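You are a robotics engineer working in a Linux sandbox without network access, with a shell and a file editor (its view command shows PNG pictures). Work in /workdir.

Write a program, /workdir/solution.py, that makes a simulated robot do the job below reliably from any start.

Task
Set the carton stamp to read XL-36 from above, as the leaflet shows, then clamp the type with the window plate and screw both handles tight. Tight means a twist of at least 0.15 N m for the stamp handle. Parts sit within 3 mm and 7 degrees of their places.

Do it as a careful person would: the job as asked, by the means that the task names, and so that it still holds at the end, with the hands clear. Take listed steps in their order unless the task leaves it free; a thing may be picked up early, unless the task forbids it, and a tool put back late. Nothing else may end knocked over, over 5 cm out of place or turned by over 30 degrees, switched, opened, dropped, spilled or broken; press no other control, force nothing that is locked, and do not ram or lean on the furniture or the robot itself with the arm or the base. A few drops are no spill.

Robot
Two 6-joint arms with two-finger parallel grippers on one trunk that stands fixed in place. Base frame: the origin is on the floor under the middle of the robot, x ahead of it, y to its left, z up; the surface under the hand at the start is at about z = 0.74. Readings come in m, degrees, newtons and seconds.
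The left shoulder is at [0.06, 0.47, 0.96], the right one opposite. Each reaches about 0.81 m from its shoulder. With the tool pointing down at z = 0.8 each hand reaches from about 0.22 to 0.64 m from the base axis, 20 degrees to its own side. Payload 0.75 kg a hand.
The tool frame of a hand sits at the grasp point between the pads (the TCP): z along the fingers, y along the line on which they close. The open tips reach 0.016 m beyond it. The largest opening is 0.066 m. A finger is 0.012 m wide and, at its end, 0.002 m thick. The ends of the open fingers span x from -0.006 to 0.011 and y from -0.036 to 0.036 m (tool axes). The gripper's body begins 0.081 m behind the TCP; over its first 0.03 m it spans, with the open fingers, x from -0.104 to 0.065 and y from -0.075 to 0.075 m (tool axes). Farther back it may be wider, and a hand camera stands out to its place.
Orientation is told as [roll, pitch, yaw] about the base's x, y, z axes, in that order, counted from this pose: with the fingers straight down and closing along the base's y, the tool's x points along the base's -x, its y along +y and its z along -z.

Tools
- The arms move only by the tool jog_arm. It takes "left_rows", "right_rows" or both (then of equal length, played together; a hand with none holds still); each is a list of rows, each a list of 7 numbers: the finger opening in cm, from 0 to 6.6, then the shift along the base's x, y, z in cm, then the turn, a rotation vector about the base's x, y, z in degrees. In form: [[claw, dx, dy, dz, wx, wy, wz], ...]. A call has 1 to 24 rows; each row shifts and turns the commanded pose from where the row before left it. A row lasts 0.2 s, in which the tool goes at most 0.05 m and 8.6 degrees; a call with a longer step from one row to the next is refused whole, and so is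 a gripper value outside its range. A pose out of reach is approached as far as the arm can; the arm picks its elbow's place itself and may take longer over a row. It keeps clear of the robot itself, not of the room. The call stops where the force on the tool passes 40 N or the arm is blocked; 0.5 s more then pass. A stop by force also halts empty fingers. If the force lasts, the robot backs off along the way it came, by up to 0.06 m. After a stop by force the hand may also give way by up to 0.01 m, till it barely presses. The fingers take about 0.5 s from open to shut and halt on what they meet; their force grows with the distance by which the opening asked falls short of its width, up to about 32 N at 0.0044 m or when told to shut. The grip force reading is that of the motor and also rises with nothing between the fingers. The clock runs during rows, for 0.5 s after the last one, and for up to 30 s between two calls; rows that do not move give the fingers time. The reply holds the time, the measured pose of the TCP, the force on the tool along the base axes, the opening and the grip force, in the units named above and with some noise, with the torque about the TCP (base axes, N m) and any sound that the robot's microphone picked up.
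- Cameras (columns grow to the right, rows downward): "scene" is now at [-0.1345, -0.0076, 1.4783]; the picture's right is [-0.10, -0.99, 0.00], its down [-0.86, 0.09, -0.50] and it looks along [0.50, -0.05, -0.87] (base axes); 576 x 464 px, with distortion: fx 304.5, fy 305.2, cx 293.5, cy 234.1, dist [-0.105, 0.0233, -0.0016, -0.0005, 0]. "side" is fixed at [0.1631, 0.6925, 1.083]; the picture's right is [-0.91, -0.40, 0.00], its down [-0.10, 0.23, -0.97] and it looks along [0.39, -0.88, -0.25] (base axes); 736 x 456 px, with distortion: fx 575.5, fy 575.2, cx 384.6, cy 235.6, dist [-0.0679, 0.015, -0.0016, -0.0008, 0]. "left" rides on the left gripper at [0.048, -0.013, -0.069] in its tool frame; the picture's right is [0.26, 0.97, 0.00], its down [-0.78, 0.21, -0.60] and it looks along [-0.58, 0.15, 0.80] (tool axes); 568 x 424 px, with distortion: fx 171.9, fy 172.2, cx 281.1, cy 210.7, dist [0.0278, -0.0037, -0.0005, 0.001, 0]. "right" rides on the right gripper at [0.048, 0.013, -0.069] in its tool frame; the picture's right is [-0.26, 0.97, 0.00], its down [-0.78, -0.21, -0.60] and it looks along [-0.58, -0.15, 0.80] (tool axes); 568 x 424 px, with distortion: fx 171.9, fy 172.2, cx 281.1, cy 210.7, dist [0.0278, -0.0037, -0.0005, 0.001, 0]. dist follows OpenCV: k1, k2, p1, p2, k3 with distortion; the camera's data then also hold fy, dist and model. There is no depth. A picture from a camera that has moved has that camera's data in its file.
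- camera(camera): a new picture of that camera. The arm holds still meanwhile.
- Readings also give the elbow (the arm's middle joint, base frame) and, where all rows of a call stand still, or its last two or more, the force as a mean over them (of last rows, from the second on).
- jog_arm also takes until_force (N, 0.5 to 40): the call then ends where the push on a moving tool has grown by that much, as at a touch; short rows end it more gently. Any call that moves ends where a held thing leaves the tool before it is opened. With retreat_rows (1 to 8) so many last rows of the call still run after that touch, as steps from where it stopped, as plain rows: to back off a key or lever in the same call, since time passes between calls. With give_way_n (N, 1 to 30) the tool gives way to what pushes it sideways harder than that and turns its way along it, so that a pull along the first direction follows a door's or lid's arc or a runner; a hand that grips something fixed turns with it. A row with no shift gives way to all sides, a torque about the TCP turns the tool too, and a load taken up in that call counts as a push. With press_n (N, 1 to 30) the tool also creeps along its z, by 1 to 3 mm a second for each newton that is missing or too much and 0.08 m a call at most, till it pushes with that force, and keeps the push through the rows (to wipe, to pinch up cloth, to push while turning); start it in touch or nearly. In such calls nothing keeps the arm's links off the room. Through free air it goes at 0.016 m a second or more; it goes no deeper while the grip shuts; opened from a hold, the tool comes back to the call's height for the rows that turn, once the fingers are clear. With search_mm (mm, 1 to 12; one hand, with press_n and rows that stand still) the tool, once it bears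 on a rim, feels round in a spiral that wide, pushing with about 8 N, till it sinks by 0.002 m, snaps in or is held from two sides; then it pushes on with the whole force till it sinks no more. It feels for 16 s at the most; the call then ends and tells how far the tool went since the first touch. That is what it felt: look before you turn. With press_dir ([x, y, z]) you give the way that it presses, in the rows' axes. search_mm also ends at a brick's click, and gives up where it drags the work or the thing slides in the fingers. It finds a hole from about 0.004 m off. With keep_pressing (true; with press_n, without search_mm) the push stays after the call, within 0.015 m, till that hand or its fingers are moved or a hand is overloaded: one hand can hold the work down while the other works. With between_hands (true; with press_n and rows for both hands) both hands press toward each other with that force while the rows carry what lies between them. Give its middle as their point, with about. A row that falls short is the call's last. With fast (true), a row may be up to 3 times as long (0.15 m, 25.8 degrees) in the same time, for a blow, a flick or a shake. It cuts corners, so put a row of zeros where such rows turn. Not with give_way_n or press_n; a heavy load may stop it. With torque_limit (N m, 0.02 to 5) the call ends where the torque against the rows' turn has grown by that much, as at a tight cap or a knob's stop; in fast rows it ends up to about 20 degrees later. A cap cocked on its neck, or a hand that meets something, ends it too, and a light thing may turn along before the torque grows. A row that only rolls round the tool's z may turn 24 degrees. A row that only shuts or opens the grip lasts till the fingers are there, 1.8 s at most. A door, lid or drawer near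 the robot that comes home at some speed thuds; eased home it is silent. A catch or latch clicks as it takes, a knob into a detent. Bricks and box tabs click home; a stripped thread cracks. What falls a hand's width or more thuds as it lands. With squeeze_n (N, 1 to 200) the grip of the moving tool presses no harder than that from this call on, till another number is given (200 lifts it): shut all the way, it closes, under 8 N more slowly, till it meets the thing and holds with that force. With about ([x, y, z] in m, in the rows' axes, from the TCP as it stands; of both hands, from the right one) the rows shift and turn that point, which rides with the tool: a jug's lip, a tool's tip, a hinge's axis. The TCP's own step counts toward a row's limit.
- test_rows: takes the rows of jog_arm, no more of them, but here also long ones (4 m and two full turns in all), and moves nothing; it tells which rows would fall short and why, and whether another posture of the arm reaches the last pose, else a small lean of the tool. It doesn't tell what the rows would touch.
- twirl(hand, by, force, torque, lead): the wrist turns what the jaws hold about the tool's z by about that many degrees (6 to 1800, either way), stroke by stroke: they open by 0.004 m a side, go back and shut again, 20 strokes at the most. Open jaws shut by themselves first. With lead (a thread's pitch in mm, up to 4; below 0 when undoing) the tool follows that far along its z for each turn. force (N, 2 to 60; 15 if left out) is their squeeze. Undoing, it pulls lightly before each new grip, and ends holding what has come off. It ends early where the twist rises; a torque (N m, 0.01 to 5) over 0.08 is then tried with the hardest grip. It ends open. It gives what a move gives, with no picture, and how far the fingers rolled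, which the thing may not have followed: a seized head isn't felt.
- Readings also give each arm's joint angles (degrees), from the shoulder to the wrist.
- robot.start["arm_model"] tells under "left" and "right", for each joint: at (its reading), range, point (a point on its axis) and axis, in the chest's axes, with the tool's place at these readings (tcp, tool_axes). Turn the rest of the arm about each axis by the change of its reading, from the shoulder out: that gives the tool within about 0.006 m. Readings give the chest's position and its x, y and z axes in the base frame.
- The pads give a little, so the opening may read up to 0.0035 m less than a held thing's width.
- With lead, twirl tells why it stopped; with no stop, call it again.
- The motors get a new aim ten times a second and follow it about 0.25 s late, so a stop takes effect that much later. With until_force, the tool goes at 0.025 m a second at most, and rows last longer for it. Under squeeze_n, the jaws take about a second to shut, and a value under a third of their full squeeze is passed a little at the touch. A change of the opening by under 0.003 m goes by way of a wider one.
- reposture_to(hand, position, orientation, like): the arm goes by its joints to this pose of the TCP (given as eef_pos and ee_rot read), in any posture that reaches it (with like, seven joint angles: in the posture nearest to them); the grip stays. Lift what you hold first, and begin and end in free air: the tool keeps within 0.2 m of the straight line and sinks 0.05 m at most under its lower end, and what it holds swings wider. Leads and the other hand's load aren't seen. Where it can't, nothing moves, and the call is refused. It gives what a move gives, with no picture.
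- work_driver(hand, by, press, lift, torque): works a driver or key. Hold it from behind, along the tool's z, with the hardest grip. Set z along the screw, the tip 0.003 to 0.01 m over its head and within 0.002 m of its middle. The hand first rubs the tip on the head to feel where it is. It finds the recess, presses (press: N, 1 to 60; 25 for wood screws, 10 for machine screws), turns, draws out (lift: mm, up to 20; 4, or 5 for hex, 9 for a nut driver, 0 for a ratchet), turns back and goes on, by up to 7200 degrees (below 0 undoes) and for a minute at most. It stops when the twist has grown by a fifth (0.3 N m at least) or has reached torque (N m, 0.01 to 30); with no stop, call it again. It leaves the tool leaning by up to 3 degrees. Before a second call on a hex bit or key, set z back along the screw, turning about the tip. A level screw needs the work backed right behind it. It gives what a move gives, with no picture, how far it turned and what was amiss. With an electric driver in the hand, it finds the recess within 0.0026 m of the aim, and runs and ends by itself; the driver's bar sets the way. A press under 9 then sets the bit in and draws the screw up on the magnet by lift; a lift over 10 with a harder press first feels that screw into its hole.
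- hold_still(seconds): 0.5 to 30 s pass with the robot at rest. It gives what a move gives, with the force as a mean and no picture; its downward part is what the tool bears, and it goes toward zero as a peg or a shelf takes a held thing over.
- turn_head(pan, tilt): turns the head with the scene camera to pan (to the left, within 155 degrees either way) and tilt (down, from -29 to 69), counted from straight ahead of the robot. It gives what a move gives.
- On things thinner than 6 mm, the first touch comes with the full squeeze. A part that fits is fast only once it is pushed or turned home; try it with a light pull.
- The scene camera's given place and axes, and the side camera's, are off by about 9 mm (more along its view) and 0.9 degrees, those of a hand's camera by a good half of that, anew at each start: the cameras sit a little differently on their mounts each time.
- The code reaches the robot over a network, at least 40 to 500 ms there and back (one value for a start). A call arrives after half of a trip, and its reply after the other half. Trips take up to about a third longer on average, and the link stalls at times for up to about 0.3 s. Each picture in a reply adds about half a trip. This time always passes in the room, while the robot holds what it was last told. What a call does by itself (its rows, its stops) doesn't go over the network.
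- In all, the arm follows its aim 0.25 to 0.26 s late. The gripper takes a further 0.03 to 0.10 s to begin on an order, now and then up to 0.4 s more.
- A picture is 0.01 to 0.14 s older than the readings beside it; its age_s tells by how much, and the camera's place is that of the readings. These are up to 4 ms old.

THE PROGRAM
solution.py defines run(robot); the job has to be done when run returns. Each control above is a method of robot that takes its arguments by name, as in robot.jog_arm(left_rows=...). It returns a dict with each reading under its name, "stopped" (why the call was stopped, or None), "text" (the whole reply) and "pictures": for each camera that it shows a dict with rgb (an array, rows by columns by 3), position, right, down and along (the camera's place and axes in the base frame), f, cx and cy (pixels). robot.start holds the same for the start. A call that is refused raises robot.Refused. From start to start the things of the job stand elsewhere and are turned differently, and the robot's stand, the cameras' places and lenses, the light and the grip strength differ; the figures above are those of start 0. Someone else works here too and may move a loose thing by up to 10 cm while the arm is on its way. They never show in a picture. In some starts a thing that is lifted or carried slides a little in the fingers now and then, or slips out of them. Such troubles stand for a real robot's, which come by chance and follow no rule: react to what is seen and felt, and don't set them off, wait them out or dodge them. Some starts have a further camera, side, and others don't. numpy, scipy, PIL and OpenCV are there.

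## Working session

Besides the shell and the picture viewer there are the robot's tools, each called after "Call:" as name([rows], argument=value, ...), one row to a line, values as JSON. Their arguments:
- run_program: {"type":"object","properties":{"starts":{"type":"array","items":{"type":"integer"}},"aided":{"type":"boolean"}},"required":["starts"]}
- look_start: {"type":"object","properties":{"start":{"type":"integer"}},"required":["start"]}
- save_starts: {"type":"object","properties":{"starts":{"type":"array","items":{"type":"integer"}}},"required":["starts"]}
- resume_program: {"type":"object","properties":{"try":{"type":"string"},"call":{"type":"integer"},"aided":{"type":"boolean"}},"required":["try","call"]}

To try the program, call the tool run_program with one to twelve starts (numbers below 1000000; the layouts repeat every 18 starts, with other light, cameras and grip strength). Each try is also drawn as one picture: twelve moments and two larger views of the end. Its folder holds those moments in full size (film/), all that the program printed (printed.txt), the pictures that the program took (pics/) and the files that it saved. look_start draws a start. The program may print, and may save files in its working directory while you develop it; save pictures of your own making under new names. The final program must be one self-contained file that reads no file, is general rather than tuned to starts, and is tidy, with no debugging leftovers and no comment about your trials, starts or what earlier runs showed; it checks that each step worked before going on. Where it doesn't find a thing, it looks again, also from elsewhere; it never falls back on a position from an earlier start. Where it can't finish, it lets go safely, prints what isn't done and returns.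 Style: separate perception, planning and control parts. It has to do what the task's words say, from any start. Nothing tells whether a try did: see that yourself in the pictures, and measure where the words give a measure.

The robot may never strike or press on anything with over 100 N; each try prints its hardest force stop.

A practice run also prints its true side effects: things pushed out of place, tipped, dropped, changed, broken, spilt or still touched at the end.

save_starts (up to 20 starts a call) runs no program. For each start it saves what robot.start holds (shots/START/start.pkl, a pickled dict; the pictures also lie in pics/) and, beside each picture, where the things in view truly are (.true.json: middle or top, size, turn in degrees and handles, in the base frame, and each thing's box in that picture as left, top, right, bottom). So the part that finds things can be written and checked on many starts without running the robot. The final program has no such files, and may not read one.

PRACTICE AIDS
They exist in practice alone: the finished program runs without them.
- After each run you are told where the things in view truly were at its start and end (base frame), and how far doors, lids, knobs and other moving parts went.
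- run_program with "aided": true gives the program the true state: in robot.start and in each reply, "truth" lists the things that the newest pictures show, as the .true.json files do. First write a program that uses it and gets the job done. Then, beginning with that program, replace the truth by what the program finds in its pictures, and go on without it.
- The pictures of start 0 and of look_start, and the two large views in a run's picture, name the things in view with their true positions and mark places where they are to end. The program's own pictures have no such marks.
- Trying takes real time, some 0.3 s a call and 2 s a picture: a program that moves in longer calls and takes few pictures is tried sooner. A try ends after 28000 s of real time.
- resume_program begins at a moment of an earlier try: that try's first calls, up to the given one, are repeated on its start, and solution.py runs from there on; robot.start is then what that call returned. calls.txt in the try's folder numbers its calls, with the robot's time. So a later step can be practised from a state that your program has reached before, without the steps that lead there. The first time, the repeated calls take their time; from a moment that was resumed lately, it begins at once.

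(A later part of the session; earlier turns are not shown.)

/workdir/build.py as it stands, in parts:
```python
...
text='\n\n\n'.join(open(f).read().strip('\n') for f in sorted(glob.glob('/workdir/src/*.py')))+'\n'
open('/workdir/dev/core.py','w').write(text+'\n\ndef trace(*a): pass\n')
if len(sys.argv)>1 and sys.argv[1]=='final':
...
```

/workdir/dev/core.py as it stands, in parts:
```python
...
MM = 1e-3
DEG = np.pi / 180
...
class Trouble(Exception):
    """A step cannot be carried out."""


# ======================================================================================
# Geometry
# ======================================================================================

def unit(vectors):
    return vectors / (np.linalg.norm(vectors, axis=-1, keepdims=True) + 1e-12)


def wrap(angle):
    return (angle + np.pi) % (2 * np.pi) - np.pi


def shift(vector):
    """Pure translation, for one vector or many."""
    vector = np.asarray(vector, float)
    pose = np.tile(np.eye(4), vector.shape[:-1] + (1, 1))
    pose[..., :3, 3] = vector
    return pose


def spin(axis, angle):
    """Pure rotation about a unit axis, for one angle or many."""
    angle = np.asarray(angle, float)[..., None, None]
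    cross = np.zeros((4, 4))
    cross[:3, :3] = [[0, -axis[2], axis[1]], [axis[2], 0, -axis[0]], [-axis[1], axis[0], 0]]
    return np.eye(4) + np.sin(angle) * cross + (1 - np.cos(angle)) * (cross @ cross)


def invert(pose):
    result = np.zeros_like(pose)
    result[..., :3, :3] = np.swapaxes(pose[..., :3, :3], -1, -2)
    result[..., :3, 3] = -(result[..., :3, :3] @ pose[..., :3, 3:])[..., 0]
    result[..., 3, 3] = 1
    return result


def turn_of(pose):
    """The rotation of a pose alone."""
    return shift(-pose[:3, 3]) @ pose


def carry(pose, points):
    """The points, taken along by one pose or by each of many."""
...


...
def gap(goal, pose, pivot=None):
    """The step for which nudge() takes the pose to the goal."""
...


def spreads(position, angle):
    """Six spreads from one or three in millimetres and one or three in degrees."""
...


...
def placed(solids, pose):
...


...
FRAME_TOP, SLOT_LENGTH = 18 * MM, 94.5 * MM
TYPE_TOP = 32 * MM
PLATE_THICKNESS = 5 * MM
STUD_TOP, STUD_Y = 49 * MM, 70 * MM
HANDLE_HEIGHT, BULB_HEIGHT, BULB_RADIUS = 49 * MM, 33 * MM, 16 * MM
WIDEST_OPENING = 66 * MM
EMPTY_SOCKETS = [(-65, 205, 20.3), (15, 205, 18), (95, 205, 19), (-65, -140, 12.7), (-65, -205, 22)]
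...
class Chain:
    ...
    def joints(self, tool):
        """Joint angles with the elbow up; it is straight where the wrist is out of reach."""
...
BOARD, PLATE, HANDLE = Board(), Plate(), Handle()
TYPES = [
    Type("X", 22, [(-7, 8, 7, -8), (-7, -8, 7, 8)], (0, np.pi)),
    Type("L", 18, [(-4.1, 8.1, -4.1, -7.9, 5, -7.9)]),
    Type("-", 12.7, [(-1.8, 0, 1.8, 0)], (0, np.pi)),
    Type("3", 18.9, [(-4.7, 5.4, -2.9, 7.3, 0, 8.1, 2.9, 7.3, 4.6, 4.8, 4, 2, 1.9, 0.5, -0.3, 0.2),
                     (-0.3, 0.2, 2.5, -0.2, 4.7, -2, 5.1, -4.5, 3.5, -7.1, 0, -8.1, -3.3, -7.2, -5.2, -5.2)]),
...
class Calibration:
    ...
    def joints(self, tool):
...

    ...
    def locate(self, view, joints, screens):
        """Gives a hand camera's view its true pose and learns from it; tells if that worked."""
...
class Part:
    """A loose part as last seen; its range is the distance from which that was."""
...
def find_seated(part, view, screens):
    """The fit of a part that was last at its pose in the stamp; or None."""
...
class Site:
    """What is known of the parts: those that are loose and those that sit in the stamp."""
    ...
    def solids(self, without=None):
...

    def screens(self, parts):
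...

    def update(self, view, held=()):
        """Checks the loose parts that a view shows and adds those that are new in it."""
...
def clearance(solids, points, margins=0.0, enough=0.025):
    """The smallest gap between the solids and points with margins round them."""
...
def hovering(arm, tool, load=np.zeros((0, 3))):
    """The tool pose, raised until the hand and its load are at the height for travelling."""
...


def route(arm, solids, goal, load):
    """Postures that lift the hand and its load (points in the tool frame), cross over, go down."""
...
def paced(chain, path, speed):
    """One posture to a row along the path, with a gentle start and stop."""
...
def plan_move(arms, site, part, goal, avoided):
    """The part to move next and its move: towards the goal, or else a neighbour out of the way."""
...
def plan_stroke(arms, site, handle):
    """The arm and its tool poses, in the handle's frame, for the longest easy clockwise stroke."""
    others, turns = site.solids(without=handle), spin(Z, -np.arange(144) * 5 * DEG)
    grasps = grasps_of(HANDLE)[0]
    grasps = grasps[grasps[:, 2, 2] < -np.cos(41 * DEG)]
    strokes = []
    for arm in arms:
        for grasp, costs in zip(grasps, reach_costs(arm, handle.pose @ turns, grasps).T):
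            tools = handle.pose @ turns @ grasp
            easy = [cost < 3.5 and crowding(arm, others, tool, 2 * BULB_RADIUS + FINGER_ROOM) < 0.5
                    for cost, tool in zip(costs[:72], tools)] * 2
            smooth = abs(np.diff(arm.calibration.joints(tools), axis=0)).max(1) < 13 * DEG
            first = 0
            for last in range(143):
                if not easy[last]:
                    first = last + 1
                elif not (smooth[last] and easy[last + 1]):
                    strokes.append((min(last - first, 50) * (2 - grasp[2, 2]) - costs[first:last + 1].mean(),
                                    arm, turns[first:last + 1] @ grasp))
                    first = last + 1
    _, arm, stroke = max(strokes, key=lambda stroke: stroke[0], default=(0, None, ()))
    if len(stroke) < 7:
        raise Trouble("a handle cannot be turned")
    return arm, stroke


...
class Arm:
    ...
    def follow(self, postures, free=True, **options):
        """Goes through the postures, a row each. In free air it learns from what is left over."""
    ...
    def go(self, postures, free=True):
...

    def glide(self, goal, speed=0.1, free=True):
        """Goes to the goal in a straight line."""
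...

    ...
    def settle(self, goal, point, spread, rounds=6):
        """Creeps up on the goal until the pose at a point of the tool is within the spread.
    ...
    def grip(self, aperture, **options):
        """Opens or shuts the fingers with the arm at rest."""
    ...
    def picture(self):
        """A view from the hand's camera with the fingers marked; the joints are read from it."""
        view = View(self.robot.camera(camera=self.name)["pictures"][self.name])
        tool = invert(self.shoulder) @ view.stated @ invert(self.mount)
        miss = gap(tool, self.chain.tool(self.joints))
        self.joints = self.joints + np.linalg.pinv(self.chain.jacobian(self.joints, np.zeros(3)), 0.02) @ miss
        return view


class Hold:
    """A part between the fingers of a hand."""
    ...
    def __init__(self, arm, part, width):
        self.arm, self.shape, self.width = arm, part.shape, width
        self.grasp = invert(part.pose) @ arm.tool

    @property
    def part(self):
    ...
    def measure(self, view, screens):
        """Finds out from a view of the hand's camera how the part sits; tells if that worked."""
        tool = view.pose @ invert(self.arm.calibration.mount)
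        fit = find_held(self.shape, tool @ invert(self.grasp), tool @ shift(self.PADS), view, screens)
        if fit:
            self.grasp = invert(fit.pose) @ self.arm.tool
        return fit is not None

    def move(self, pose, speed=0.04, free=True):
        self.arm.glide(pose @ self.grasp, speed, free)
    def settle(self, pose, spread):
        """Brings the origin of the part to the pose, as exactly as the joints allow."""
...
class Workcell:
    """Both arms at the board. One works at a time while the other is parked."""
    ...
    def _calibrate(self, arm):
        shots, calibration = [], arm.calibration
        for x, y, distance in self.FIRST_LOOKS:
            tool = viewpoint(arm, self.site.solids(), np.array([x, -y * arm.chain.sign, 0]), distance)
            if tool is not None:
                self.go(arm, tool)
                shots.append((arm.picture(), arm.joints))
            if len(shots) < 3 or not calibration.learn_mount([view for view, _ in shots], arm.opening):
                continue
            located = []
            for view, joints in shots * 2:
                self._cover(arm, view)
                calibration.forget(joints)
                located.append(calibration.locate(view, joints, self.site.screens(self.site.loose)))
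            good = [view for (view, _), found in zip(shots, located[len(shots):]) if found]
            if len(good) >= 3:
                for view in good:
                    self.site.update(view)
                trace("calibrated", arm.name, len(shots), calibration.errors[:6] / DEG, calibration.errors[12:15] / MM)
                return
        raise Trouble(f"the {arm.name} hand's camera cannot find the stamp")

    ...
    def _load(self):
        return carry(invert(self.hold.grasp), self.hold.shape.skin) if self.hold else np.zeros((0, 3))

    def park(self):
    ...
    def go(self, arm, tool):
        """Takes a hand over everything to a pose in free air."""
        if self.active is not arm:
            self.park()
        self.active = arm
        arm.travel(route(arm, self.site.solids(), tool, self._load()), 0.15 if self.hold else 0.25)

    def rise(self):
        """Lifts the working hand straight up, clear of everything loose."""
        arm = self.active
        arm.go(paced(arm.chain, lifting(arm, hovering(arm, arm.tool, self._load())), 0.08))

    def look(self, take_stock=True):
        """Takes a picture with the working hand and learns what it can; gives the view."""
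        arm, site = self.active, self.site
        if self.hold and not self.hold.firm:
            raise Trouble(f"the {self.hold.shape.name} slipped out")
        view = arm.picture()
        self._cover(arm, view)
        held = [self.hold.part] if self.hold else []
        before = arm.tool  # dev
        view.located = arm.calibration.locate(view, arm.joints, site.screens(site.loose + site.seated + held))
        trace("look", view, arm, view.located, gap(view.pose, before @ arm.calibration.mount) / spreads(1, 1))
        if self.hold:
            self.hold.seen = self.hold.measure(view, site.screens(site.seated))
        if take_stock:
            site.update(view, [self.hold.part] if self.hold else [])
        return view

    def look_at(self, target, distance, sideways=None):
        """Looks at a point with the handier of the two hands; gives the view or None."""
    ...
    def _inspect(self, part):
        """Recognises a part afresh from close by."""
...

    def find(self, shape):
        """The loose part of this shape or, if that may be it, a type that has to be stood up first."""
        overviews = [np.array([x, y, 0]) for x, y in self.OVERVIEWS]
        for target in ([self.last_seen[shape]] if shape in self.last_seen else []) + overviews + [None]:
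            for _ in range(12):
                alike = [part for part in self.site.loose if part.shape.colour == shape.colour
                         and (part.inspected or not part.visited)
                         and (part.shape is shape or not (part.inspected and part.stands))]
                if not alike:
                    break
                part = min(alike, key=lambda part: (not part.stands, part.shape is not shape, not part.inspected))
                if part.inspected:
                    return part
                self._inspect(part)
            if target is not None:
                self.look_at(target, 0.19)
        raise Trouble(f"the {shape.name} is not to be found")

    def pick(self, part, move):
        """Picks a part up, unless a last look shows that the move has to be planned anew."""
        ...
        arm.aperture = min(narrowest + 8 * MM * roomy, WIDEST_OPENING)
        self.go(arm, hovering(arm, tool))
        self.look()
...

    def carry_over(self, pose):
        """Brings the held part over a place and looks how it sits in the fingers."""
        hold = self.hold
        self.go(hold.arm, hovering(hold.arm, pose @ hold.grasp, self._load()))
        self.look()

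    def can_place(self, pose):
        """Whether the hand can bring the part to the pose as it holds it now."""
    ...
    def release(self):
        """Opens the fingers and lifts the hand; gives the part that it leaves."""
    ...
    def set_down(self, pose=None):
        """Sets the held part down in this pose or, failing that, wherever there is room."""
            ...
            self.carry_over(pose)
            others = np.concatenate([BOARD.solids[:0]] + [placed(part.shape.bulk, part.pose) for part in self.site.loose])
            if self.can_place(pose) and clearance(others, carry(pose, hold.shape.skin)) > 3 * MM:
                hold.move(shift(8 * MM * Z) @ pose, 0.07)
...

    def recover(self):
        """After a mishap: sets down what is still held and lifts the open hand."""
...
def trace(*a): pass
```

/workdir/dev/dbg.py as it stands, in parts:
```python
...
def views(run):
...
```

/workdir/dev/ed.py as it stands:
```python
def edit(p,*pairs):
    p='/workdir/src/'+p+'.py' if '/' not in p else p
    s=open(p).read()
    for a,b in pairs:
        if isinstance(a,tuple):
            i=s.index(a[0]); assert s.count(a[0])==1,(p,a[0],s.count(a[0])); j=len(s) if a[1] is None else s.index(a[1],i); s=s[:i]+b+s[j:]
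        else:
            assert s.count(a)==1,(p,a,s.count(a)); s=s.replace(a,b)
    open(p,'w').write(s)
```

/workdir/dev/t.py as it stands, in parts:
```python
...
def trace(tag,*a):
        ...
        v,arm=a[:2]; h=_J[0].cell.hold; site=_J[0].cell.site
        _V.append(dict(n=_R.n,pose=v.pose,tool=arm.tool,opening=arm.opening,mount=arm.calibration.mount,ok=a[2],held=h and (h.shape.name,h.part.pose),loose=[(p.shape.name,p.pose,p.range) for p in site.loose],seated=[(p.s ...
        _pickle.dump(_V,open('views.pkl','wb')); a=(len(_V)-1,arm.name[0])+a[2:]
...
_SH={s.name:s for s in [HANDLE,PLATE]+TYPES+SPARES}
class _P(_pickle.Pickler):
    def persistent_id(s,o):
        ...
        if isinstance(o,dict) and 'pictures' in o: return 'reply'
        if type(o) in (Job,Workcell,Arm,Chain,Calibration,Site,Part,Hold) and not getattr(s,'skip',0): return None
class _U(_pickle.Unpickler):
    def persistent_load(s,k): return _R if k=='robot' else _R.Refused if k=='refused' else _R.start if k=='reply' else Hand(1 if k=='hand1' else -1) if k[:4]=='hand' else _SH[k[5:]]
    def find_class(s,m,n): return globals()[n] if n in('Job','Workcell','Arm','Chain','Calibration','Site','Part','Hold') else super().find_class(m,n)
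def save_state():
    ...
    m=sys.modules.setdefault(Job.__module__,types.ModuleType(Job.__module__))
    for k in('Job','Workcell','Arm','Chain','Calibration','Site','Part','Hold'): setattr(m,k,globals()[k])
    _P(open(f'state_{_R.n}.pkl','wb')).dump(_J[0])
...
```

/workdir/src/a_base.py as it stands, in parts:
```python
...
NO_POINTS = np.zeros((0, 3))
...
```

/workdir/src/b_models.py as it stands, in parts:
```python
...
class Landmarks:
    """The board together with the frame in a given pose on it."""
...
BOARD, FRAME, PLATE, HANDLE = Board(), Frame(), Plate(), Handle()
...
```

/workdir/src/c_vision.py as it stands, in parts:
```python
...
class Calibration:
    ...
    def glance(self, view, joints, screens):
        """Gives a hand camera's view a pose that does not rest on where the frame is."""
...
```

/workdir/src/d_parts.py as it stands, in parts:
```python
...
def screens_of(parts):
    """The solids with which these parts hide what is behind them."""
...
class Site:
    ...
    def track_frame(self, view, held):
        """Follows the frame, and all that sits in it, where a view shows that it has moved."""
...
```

```bash
cd /workdir; python - <<'E'
import sys; sys.path.insert(0,'/workdir/dev')
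from ed import edit
edit('b_models',
('''STUD_TOP, STUD_Y = 49 * MM, 70 * MM
''','''STUD_TOP, STUD_Y = 49 * MM, 70 * MM
THREAD_START, THREAD_PITCH = 43 * MM, 1 * MM
'''))
edit('f_planner',
('''    """The arm and its tool poses, in the handle's frame, for the longest easy clockwise stroke."""''',
 '''    """The arm, the first grasp and the angle of the longest easy clockwise stroke on a handle."""'''),
('''    return arm, stroke
''','''    return arm, stroke[0], (len(stroke) - 1) * 5 * DEG
'''))
edit('h_workcell',
('calibration.locate(view, joints, self.site.screens(self.site.loose))','calibration.locate(view, joints, self.site.landmarks, screens_of(self.site.loose))'),
('if self.hold else np.zeros((0, 3))','if self.hold else NO_POINTS'),
('route(arm, self.site.solids(), tool, self._load())','route(arm, self.site, tool, self._load())'),
('''    def rise(self):''','''    def go_over(self, arm, tool):
        """Takes a hand to where it can come straight down to a pose."""
        self.go(arm, hovering(arm, self.site, tool, self._load()))

    def rise(self):'''),
('hovering(arm, arm.tool, self._load())','hovering(arm, self.site, arm.tool, self._load())'),
(('        before = arm.tool  # dev','        return view\n'),'''        screens = screens_of(site.loose + site.seated + held)
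        arm.calibration.glance(view, arm.joints, np.concatenate([screens, placed(FRAME.solids, site.frame)]))
        site.track_frame(view, held)
        before = arm.tool  # dev
        located = arm.calibration.locate(view, arm.joints, site.landmarks, screens)
        trace("look", view, arm, located, gap(view.pose, before @ arm.calibration.mount) / spreads(1, 1))
        if self.hold:
            self.hold.measure(view, site.screens(site.seated))
        if take_stock:
            site.update(view, held)
'''),
('self.go(arm, hovering(arm, tool))','self.go_over(arm, tool)'),
('''        hold = self.hold
        self.go(hold.arm, hovering(hold.arm, pose @ hold.grasp, self._load()))
''','''        self.go_over(self.hold.arm, pose @ self.hold.grasp)
'''),
('''            others = np.concatenate([BOARD.solids[:0]] + [placed(part.shape.bulk, part.pose) for part in self.site.loose])
            if self.can_place(pose) and clearance(others, carry(pose, hold.shape.skin)) > 3 * MM:''',
'''            if self.can_place(pose) and clearance(screens_of(self.site.loose), carry(pose, hold.shape.skin)) > 4 * MM:'''),
(('    def find(self, shape):','    def pick('),'''    def _candidate(self, shape):
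        """Inspects the known parts that may be of this shape; gives the first that holds good, or None."""
        for _ in range(12):
            alike = [part for part in self.site.loose if part.shape.colour == shape.colour
                     and (part.inspected or not part.visited)
                     and (part.shape is shape or not (part.inspected and part.stands))]
            if not alike:
                break
            part = min(alike, key=lambda part: (not part.stands, part.shape is not shape, not part.inspected))
            if part.inspected:
                return part
            self._inspect(part)
        return None

    def find(self, shape):
        """The loose part of this shape or, if that may be it, a type that has to be stood up first."""
        targets = [np.array([x, y, 0]) for x, y in self.OVERVIEWS]
        targets = [self.last_seen[shape]] + targets if shape in self.last_seen else targets
        for distance, sideways in ((0.19, None), (0.17, -X), (0.17, Y), (0.17, -Y)):
            for target in targets:
                part = self._candidate(shape)
                if part:
                    return part
                self.look_at(target, distance, sideways)
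            for part in self.site.loose:
                part.inspected = part.visited = False
        raise Lost(f"the {shape.name} is not to be found")

'''))
edit('a_base',('''    """A step cannot be carried out."""
''','''    """An action went wrong; it may be tried again."""


class Lost(Exception):
    """Something cannot be found, although all places have been searched."""
'''))
edit('g_control',
('''        self.grasp = invert(part.pose) @ arm.tool

''','''        self.grasp, self.seen = invert(part.pose) @ arm.tool, False

'''),
('''how the part sits; tells if that worked."""''','''how the part sits, if it is seen."""'''),
('''        if fit:
            self.grasp = invert(fit.pose) @ self.arm.tool
        return fit is not None
''','''        self.seen = fit is not None
        if fit:
            self.grasp = invert(fit.pose) @ self.arm.tool
'''))
open('src/h_workcell.py','a').write('''

class Screwing:
    """Turns a handle that sits on its stud, stroke by stroke, and keeps count of its height."""

    OPEN = 2 * BULB_RADIUS + 12 * MM
    PRESS = 1.5 * MM
    STEP = 7 * DEG
    FIRM_TWIST = 0.16

    def __init__(self, cell, handle):
        self.cell, self.handle = cell, handle
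        self.arm, self.grasp, self.sweep = plan_stroke(cell.arms, cell.site, handle)
        self.angle = None

    def _path(self, start, end):
        """Postures between two angles of the stroke; going forward, they follow the thread down."""
        angles = np.linspace(start, end, 2 + int(abs(end - start) / (3 * DEG)))
        sinks = (end > start) * ((angles - start) / (2 * np.pi) * THREAD_PITCH
                                 + self.PRESS * np.minimum(angles / (20 * DEG), 1))
        tools = shift(-np.outer(sinks, Z)) @ self.handle.pose @ spin(Z, -angles) @ self.grasp
        return paced(self.arm.chain, self.arm.calibration.joints(tools), 0.2)

    def _take_hold(self):
        """Grips the handle at the start of a stroke, coming from above or from the end of the last one."""
        cell, arm = self.cell, self.arm
        if self.angle is None:
            arm.aperture = self.OPEN
            cell.go_over(arm, self.handle.pose @ self.grasp)
            cell.look(take_stock=False)
            arm.glide(self.handle.pose @ self.grasp, 0.04)
        else:
            arm.grip(self.OPEN)
            arm.go(self._path(self.angle, 0))
            cell.look(take_stock=False)
        arm.settle(self.handle.pose @ self.grasp, Hold.PADS, spreads(1.2, 1.5), 3)
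        if np.linalg.norm(gap(arm.tool, self.handle.pose @ self.grasp)[:3]) > 4.5 * MM:
            raise Trouble("something keeps the fingers from a handle")
        arm.grip(0)
        self.angle = 0

    def _turn(self, by, **options):
        """Turns the handle by this angle, or what the stroke has left; gives the twist that it takes."""
        arm = self.arm
        if self.angle is None or self.sweep - self.angle < self.STEP:
            self._take_hold()
        if abs(arm.opening - 2 * BULB_RADIUS + 1.5 * MM) > 2.5 * MM:
            raise Trouble("a handle slips from the fingers")
        before, path = arm.tool, self._path(self.angle, min(self.angle + by, self.sweep))
        last_but_one = path[-4] if len(path) > 3 else arm.joints
        stopped = arm.follow(path, free=False, **options)
        turned = (20 * DEG - gap(arm.tool, before)[5]) % (2 * np.pi) - 20 * DEG
        self.angle = self.angle + turned if stopped else min(self.angle + by, self.sweep)
        self.handle.pose = shift(-turned / (2 * np.pi) * THREAD_PITCH * Z) @ self.handle.pose
        trace("turn", turned / DEG, "z %.2f twist %.2f" % (self.handle.pose[2, 3] / MM, arm.twist(last_but_one)), arm.opening / MM, stopped or "")
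        if stopped and "torque" not in stopped:
            raise Trouble(f"the {arm.name} arm stopped: {stopped}")
        return np.inf if stopped else arm.twist(last_but_one)

    def _let_go(self):
        self.arm.adrift = True
        self.arm.grip(self.OPEN)
        self.cell.rise()

    def run_down(self, height):
        """Spins the handle down until its foot is at this height, or until it gets stiff."""
        while self.handle.pose[2, 3] > height + 0.05 * THREAD_PITCH:
            angle = (self.handle.pose[2, 3] - height) / THREAD_PITCH * 2 * np.pi
            if self._turn(angle, torque_limit=self.FIRM_TWIST) > self.FIRM_TWIST:
                if self._turn(self.STEP) + self._turn(self.STEP) > self.FIRM_TWIST:
                    break
        self._let_go()

    def tighten(self, twist):
        """Turns the handle in small steps until it takes this twist, or stays firm while the fingers slip."""
        last, firm_steps = self._turn(self.STEP), 0
        for _ in range(round(2 * 360 * DEG / self.STEP)):
            reading = self._turn(self.STEP)
            level, last = (last + reading) / 2, reading
            firm_steps = firm_steps + 1 if level > self.FIRM_TWIST else max(firm_steps - 1, 0)
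            if level > twist or firm_steps > 7:
                return self._let_go()
        raise Trouble("a handle does not come tight")
''')
open('src/i_job.py','w').write('''# ======================================================================================
# The job
# ======================================================================================

class Job:
    """Sets the types, lays the plate on them and screws the handles down.

    Places are poses in the axes of the stamp frame, so they follow it when it is moved.
    """

    PLATE_TOP = TYPE_TOP + PLATE_THICKNESS
    SNUG, TIGHT = 0.1, 0.26
    SEARCH = np.array([(0, 0), (-1, 0), (1, 0), (0, -1), (0, 1), (-2, 0), (2, 0)]) * 1.3 * MM
    MISHAPS_PER_STEP = 8

    def __init__(self, robot):
        self.cell, self.setbacks = Workcell(robot), (Trouble, robot.Refused)
        self.avoided, self.done = [], 0

    def steps(self):
        """The steps of the job in their order, each with its name."""
        steps = [("finding the stamp", self.cell.get_ready)]
        edge = SLOT_LENGTH / 2
        for shape in TYPES:
            place = shift((edge - shape.width / 2) * Y) @ spin(Z, -np.pi / 2)
            steps.append((f"setting the type {shape.name}", partial(self.install, shape, place, self.set_type)))
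            edge -= shape.width + 0.15 * MM
        steps.append(("laying the window plate", partial(self.install, PLATE, shift(TYPE_TOP * Z), self.lay_plate)))
        for side, y in (("left", STUD_Y), ("right", -STUD_Y)):
            steps.append((f"fitting the {side} handle",
                          partial(self.install, HANDLE, shift([0, y, THREAD_START]), self.fit_handle)))
        for side, index in (("left", -2), ("right", -1)):
            steps.append((f"running the {side} handle down", partial(self.run_down, index)))
        for grade, twist in (("snug", self.SNUG), ("tight", self.TIGHT)):
            for side, index in (("right", -1), ("left", -2))[::1 if grade == "snug" else -1]:
                steps.append((f"turning the {side} handle {grade}", partial(self.tighten, index, twist)))
        return steps

    def carry_out(self):
        """Takes the steps in their order, and leaves the hands open and clear whatever happens."""
        steps = self.steps()
        try:
            for name, step in steps[self.done:]:
                trace("step", name)
                self.persist(step)
                self.done, self.avoided = self.done + 1, []
        except (Lost, *self.setbacks) as trouble:
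            print(f"Stopped because {trouble}. Not done: {'; '.join(name for name, _ in steps[self.done:])}.")
        self.cell.recover()
        self.cell.park()

    def persist(self, step):
        """Takes a step; after a mishap it frees the hand and begins the step again."""
        for mishaps in itertools.count():
            try:
                if mishaps:
                    self.cell.recover()
                return step()
            except self.setbacks as trouble:
                trace("mishap", trouble)
                if mishaps == self.MISHAPS_PER_STEP:
                    raise

    def install(self, shape, place, seat):
        """Brings the part of a shape to its place, by as many regrasps as that needs."""
        cell = self.cell
        for _ in range(16):
            part = cell.find(shape)
            frame = cell.site.frame
            goal = frame @ shift(3 * MM * Z * (shape is PLATE)) @ place
            part, move = plan_move(cell.arms, cell.site, part, goal, self.avoided)
            trace("move", part.shape.name, move.arm.name, move.final, part.centre / MM, part.stands, move.target[:3, 3] / MM)
            self.avoided.append((move.arm, move.source @ move.grasp))
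            if not cell.pick(part, move):
                self.avoided.pop()
            elif move.final:
                return seat(shift(place[:3, 3]) @ turn_of(invert(frame) @ move.target))
            else:
                self.avoided.clear()
                left = cell.set_down(move.target)
                left.inspected = left.visited = part.stands and move.square
        raise Trouble(f"the {shape.name} does not get to its place")

    def enter(self, place, rim, spread, approach=np.zeros(2)):
        """Brings the foot of the held part over its place, and just past a rim of this height."""
        cell, hold = self.cell, self.cell.hold

        def at(height, offset):
            return cell.site.frame @ shift(np.r_[offset, height - place[2, 3]]) @ place

        cell.carry_over(at(place[2, 3], approach))
        if not (hold.seen and cell.can_place(at(max(place[2, 3], rim - 14 * MM), approach))):
            raise Trouble(f"the {hold.shape.name} sits badly in the fingers")
        hold.move(at(rim + 4 * MM, approach), 0.05)
        cell.look(take_stock=False)
        for offset in self.SEARCH:
            hold.settle(at(rim + 3 * MM, offset), spread)
            trace("aligned", gap(hold.part.pose, at(rim + 3 * MM, offset)) / spreads(1, 1))
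            hold.move(at(rim - 5.5 * MM, offset), 0.012, free=False)
            trace("lowered", gap(hold.part.pose, at(rim, 0 * offset)) / spreads(1, 1))
            cell.look(take_stock=False)
            foot = hold.shape.corners[hold.shape.corners[:, 2] == 0]
            trace("foot", carry(hold.part.pose, foot)[:, 2].max() / MM - rim / MM)
            if carry(hold.part.pose, foot)[:, 2].max() < rim - 2.2 * MM:
                return
            hold.move(at(rim + 4 * MM, offset), 0.02)
        raise Trouble(f"the {hold.shape.name} does not go in")

    def accept(self, place, slack):
        """Lets go of the held part and checks with a look that it sits in its place."""
        cell, site = self.cell, self.cell.site
        part = cell.release()
        part.pose = site.frame @ place
        site.seated.append(part)
        view = cell.look(take_stock=False)
        fit = find_seated(part, view, site.screens(site.seated[:-1]))
        if fit is None or (abs(gap(invert(site.frame) @ fit.pose, place)) > slack).any():
            site.seated.pop()
            raise Trouble(f"the {part.shape.name} is not in its place")
        if part.shape in TYPES:
            part.pose = fit.pose
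        part.inspected = True

    def set_type(self, place):
        """Lowers the held type into the slot with some room and slides it up to the one before."""
        hold, site = self.cell.hold, self.cell.site
        room = min((place[1, 3] - hold.shape.width / 2 + SLOT_LENGTH / 2) / 2, 4 * MM)
        entry = shift(-room * Y) @ place
        self.enter(entry, FRAME_TOP, spreads((0.5, 0.5 if room < 2 * MM else 1.2, 1.8), 1), (0, room - 4 * MM))
        hold.move(site.frame @ shift(0.5 * MM * Z) @ entry, 0.03, free=False)
        hold.move(site.frame @ shift([0, 2 * MM if room > 2 * MM else 0, -MM]) @ place, 0.015, free=False)
        trace("slid", gap(hold.part.pose, site.frame @ place) / spreads(1, 1))
        self.accept(place, spreads((2, 2.5, 2), 5))

    def lay_plate(self, place):
        """Threads the held plate on both studs and lets it down on the types."""
        hold, site = self.cell.hold, self.cell.site
        self.enter(place, STUD_TOP, spreads((0.4, 0.4, 1.8), (0.5, 1, 0.25)))
        hold.move(site.frame @ shift(3 * MM * Z) @ place, 0.02, free=False)
        trace("plate down", gap(hold.part.pose, site.frame @ place) / spreads(1, 1))
        self.accept(place, spreads(2, (1.5, 4, 3)))

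    def fit_handle(self, place):
        """Puts the held handle on its stud."""
        hold, site = self.cell.hold, self.cell.site
        self.enter(place, STUD_TOP, spreads((0.4, 0.4, 1.8), (1.2, 1.2, 5)))
        hold.move(site.frame @ shift(-1.5 * MM * Z) @ place, 0.012, free=False)
        trace("handle down", gap(hold.part.pose, site.frame @ place) / spreads(1, 1))
        self.accept(shift(place[:3, 3]), spreads((2.5, 2.5, 3), (8, 8, 180)))

    def run_down(self, index):
        Screwing(self.cell, self.cell.site.seated[index]).run_down(self.PLATE_TOP + 0.3 * MM)

    def tighten(self, index, twist):
        Screwing(self.cell, self.cell.site.seated[index]).tighten(twist)


def run(robot):
    Job(robot).carry_out()
''')
edit('/workdir/dev/t.py',
("if type(o) in (Job,Workcell,Arm,Chain,Calibration,Site,Part,Hold) and not getattr(s,'skip',0): return None","if o is Trouble: return 'trouble'"),
("return _R if k=='robot' else","return _R if k=='robot' else Trouble if k=='trouble' else"),
("if n in('Job','Workcell','Arm','Chain','Calibration','Site','Part','Hold') else","if n in _CL else"),
("for k in('Job','Workcell','Arm','Chain','Calibration','Site','Part','Hold'):","for k in _CL:"),
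("class _P(","_CL=('Job','Workcell','Arm','Chain','Calibration','Site','Part','Hold','Landmarks','Outline')\nclass _P("),
("held=h and","frame=site.frame,held=h and"))
E
python build.py dev/t.py; python -m pyflakes dev/core.py 2>/dev/null | head; python - <<'E'
import sys; sys.path.insert(0,'/workdir/dev')
from dbg import *
st,V=views('019')
core.trace=print
for i in (1,3,7,13,15,19,21,27):
    v=V[i]; site=Site(shift([.52,-.12,.751])); site.seated=[Part({s.name:s for s in TYPES+[PLATE,HANDLE]}[n],p) for n,p in v.d['seated']]
    held=[Part({s.name:s for s in TYPES+[PLATE,HANDLE]}[v.d['held'][0]],v.d['held'][1])] if v.d['held'] else []
    t=time.time(); site.track_frame(v,held)
    site.landmarks=Landmarks(shift([.02,.03,0])@spin(Z,.2))
    for p in site.seated: p.pose=site.frame@p.pose
    site.track_frame(v,held); print('   ',site.frame[:2,3]/MM,time.time()-t)
site.update(V[0]); print([(p.shape.name,p.centre/MM) for p in site.loose])
E
```

```text
frame 0.83/30 [-0.07  0.21  0.1 ] 0.09339734902611252
frame 0.27/6 [ 0.67 -0.1  -0.32] 0.08002832282826552
    [20. 30.] 0.02648186683654785
frame 0.60/95 [ 0.08  0.27 -0.08] 0.7197082143545164
frame 0.65/102 [-19.93 -29.06 -11.58] 17875.56053114051
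    [0.07 0.94] 0.15453004837036133
frame 0.95/75 [-0.    0.    0.04] 0.05153888203003639
frame 0.97/74 [-20.   -30.03 -11.41] 15522.192287241702
    [-0.   -0.03] 0.11999273300170898
frame 0.99/82 [ 0.01 -0.02  0.01] 0.00900606032343922
frame 0.99/82 [-19.99 -30.01 -11.46] 21959.966799403745
    [ 0.01 -0.01] 0.17731499671936035
frame 0.96/87 [ 0.05 -0.05 -0.06] 0.18578272511718397
frame 0.97/96 [-19.92 -30.05 -11.52] 20196.48629148179
    [ 0.08 -0.05] 0.18265485763549805
frame 0.96/77 [-0.   -0.16 -0.01] 0.2445506953859845
frame 0.71/54 [-20.02 -48.45 -11.47] 13039.184961877676
    [ -0.02 -18.45] 0.16347718238830566
frame 0.58/82 [-7.14 -0.32  0.21] 738.2324437044541
frame 0.51/72 [-19.78 -30.24 -11.71] 20188.401021192614
    [20. 30.] 0.33067941665649414
frame 0.70/44 [ 0.63  0.71 -0.78] 13.203917800794331
frame 0.16/5 [-1.26 -1.    0.18] 14.065734332096799
    [20. 30.] 0.020268678665161133
[('6', array([-135.13,  269.78,    4.86])), ('handle', array([-137.  ,  117.91,   15.36]))]
```

```bash
cd /workdir; ls; ls runs | tail -5; wc -l src/*.py
```

```text
build.py
dev
pics
runs
shots
solution.py
src
start0
tmp
020_start2
021_start2
022_start2
023_start2
024_start2
   159 src/a_base.py
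   418 src/b_models.py
   325 src/c_vision.py
   286 src/d_parts.py
   135 src/e_motion.py
   215 src/f_planner.py
   173 src/g_control.py
   320 src/h_workcell.py
   159 src/i_job.py
  2190 total
```

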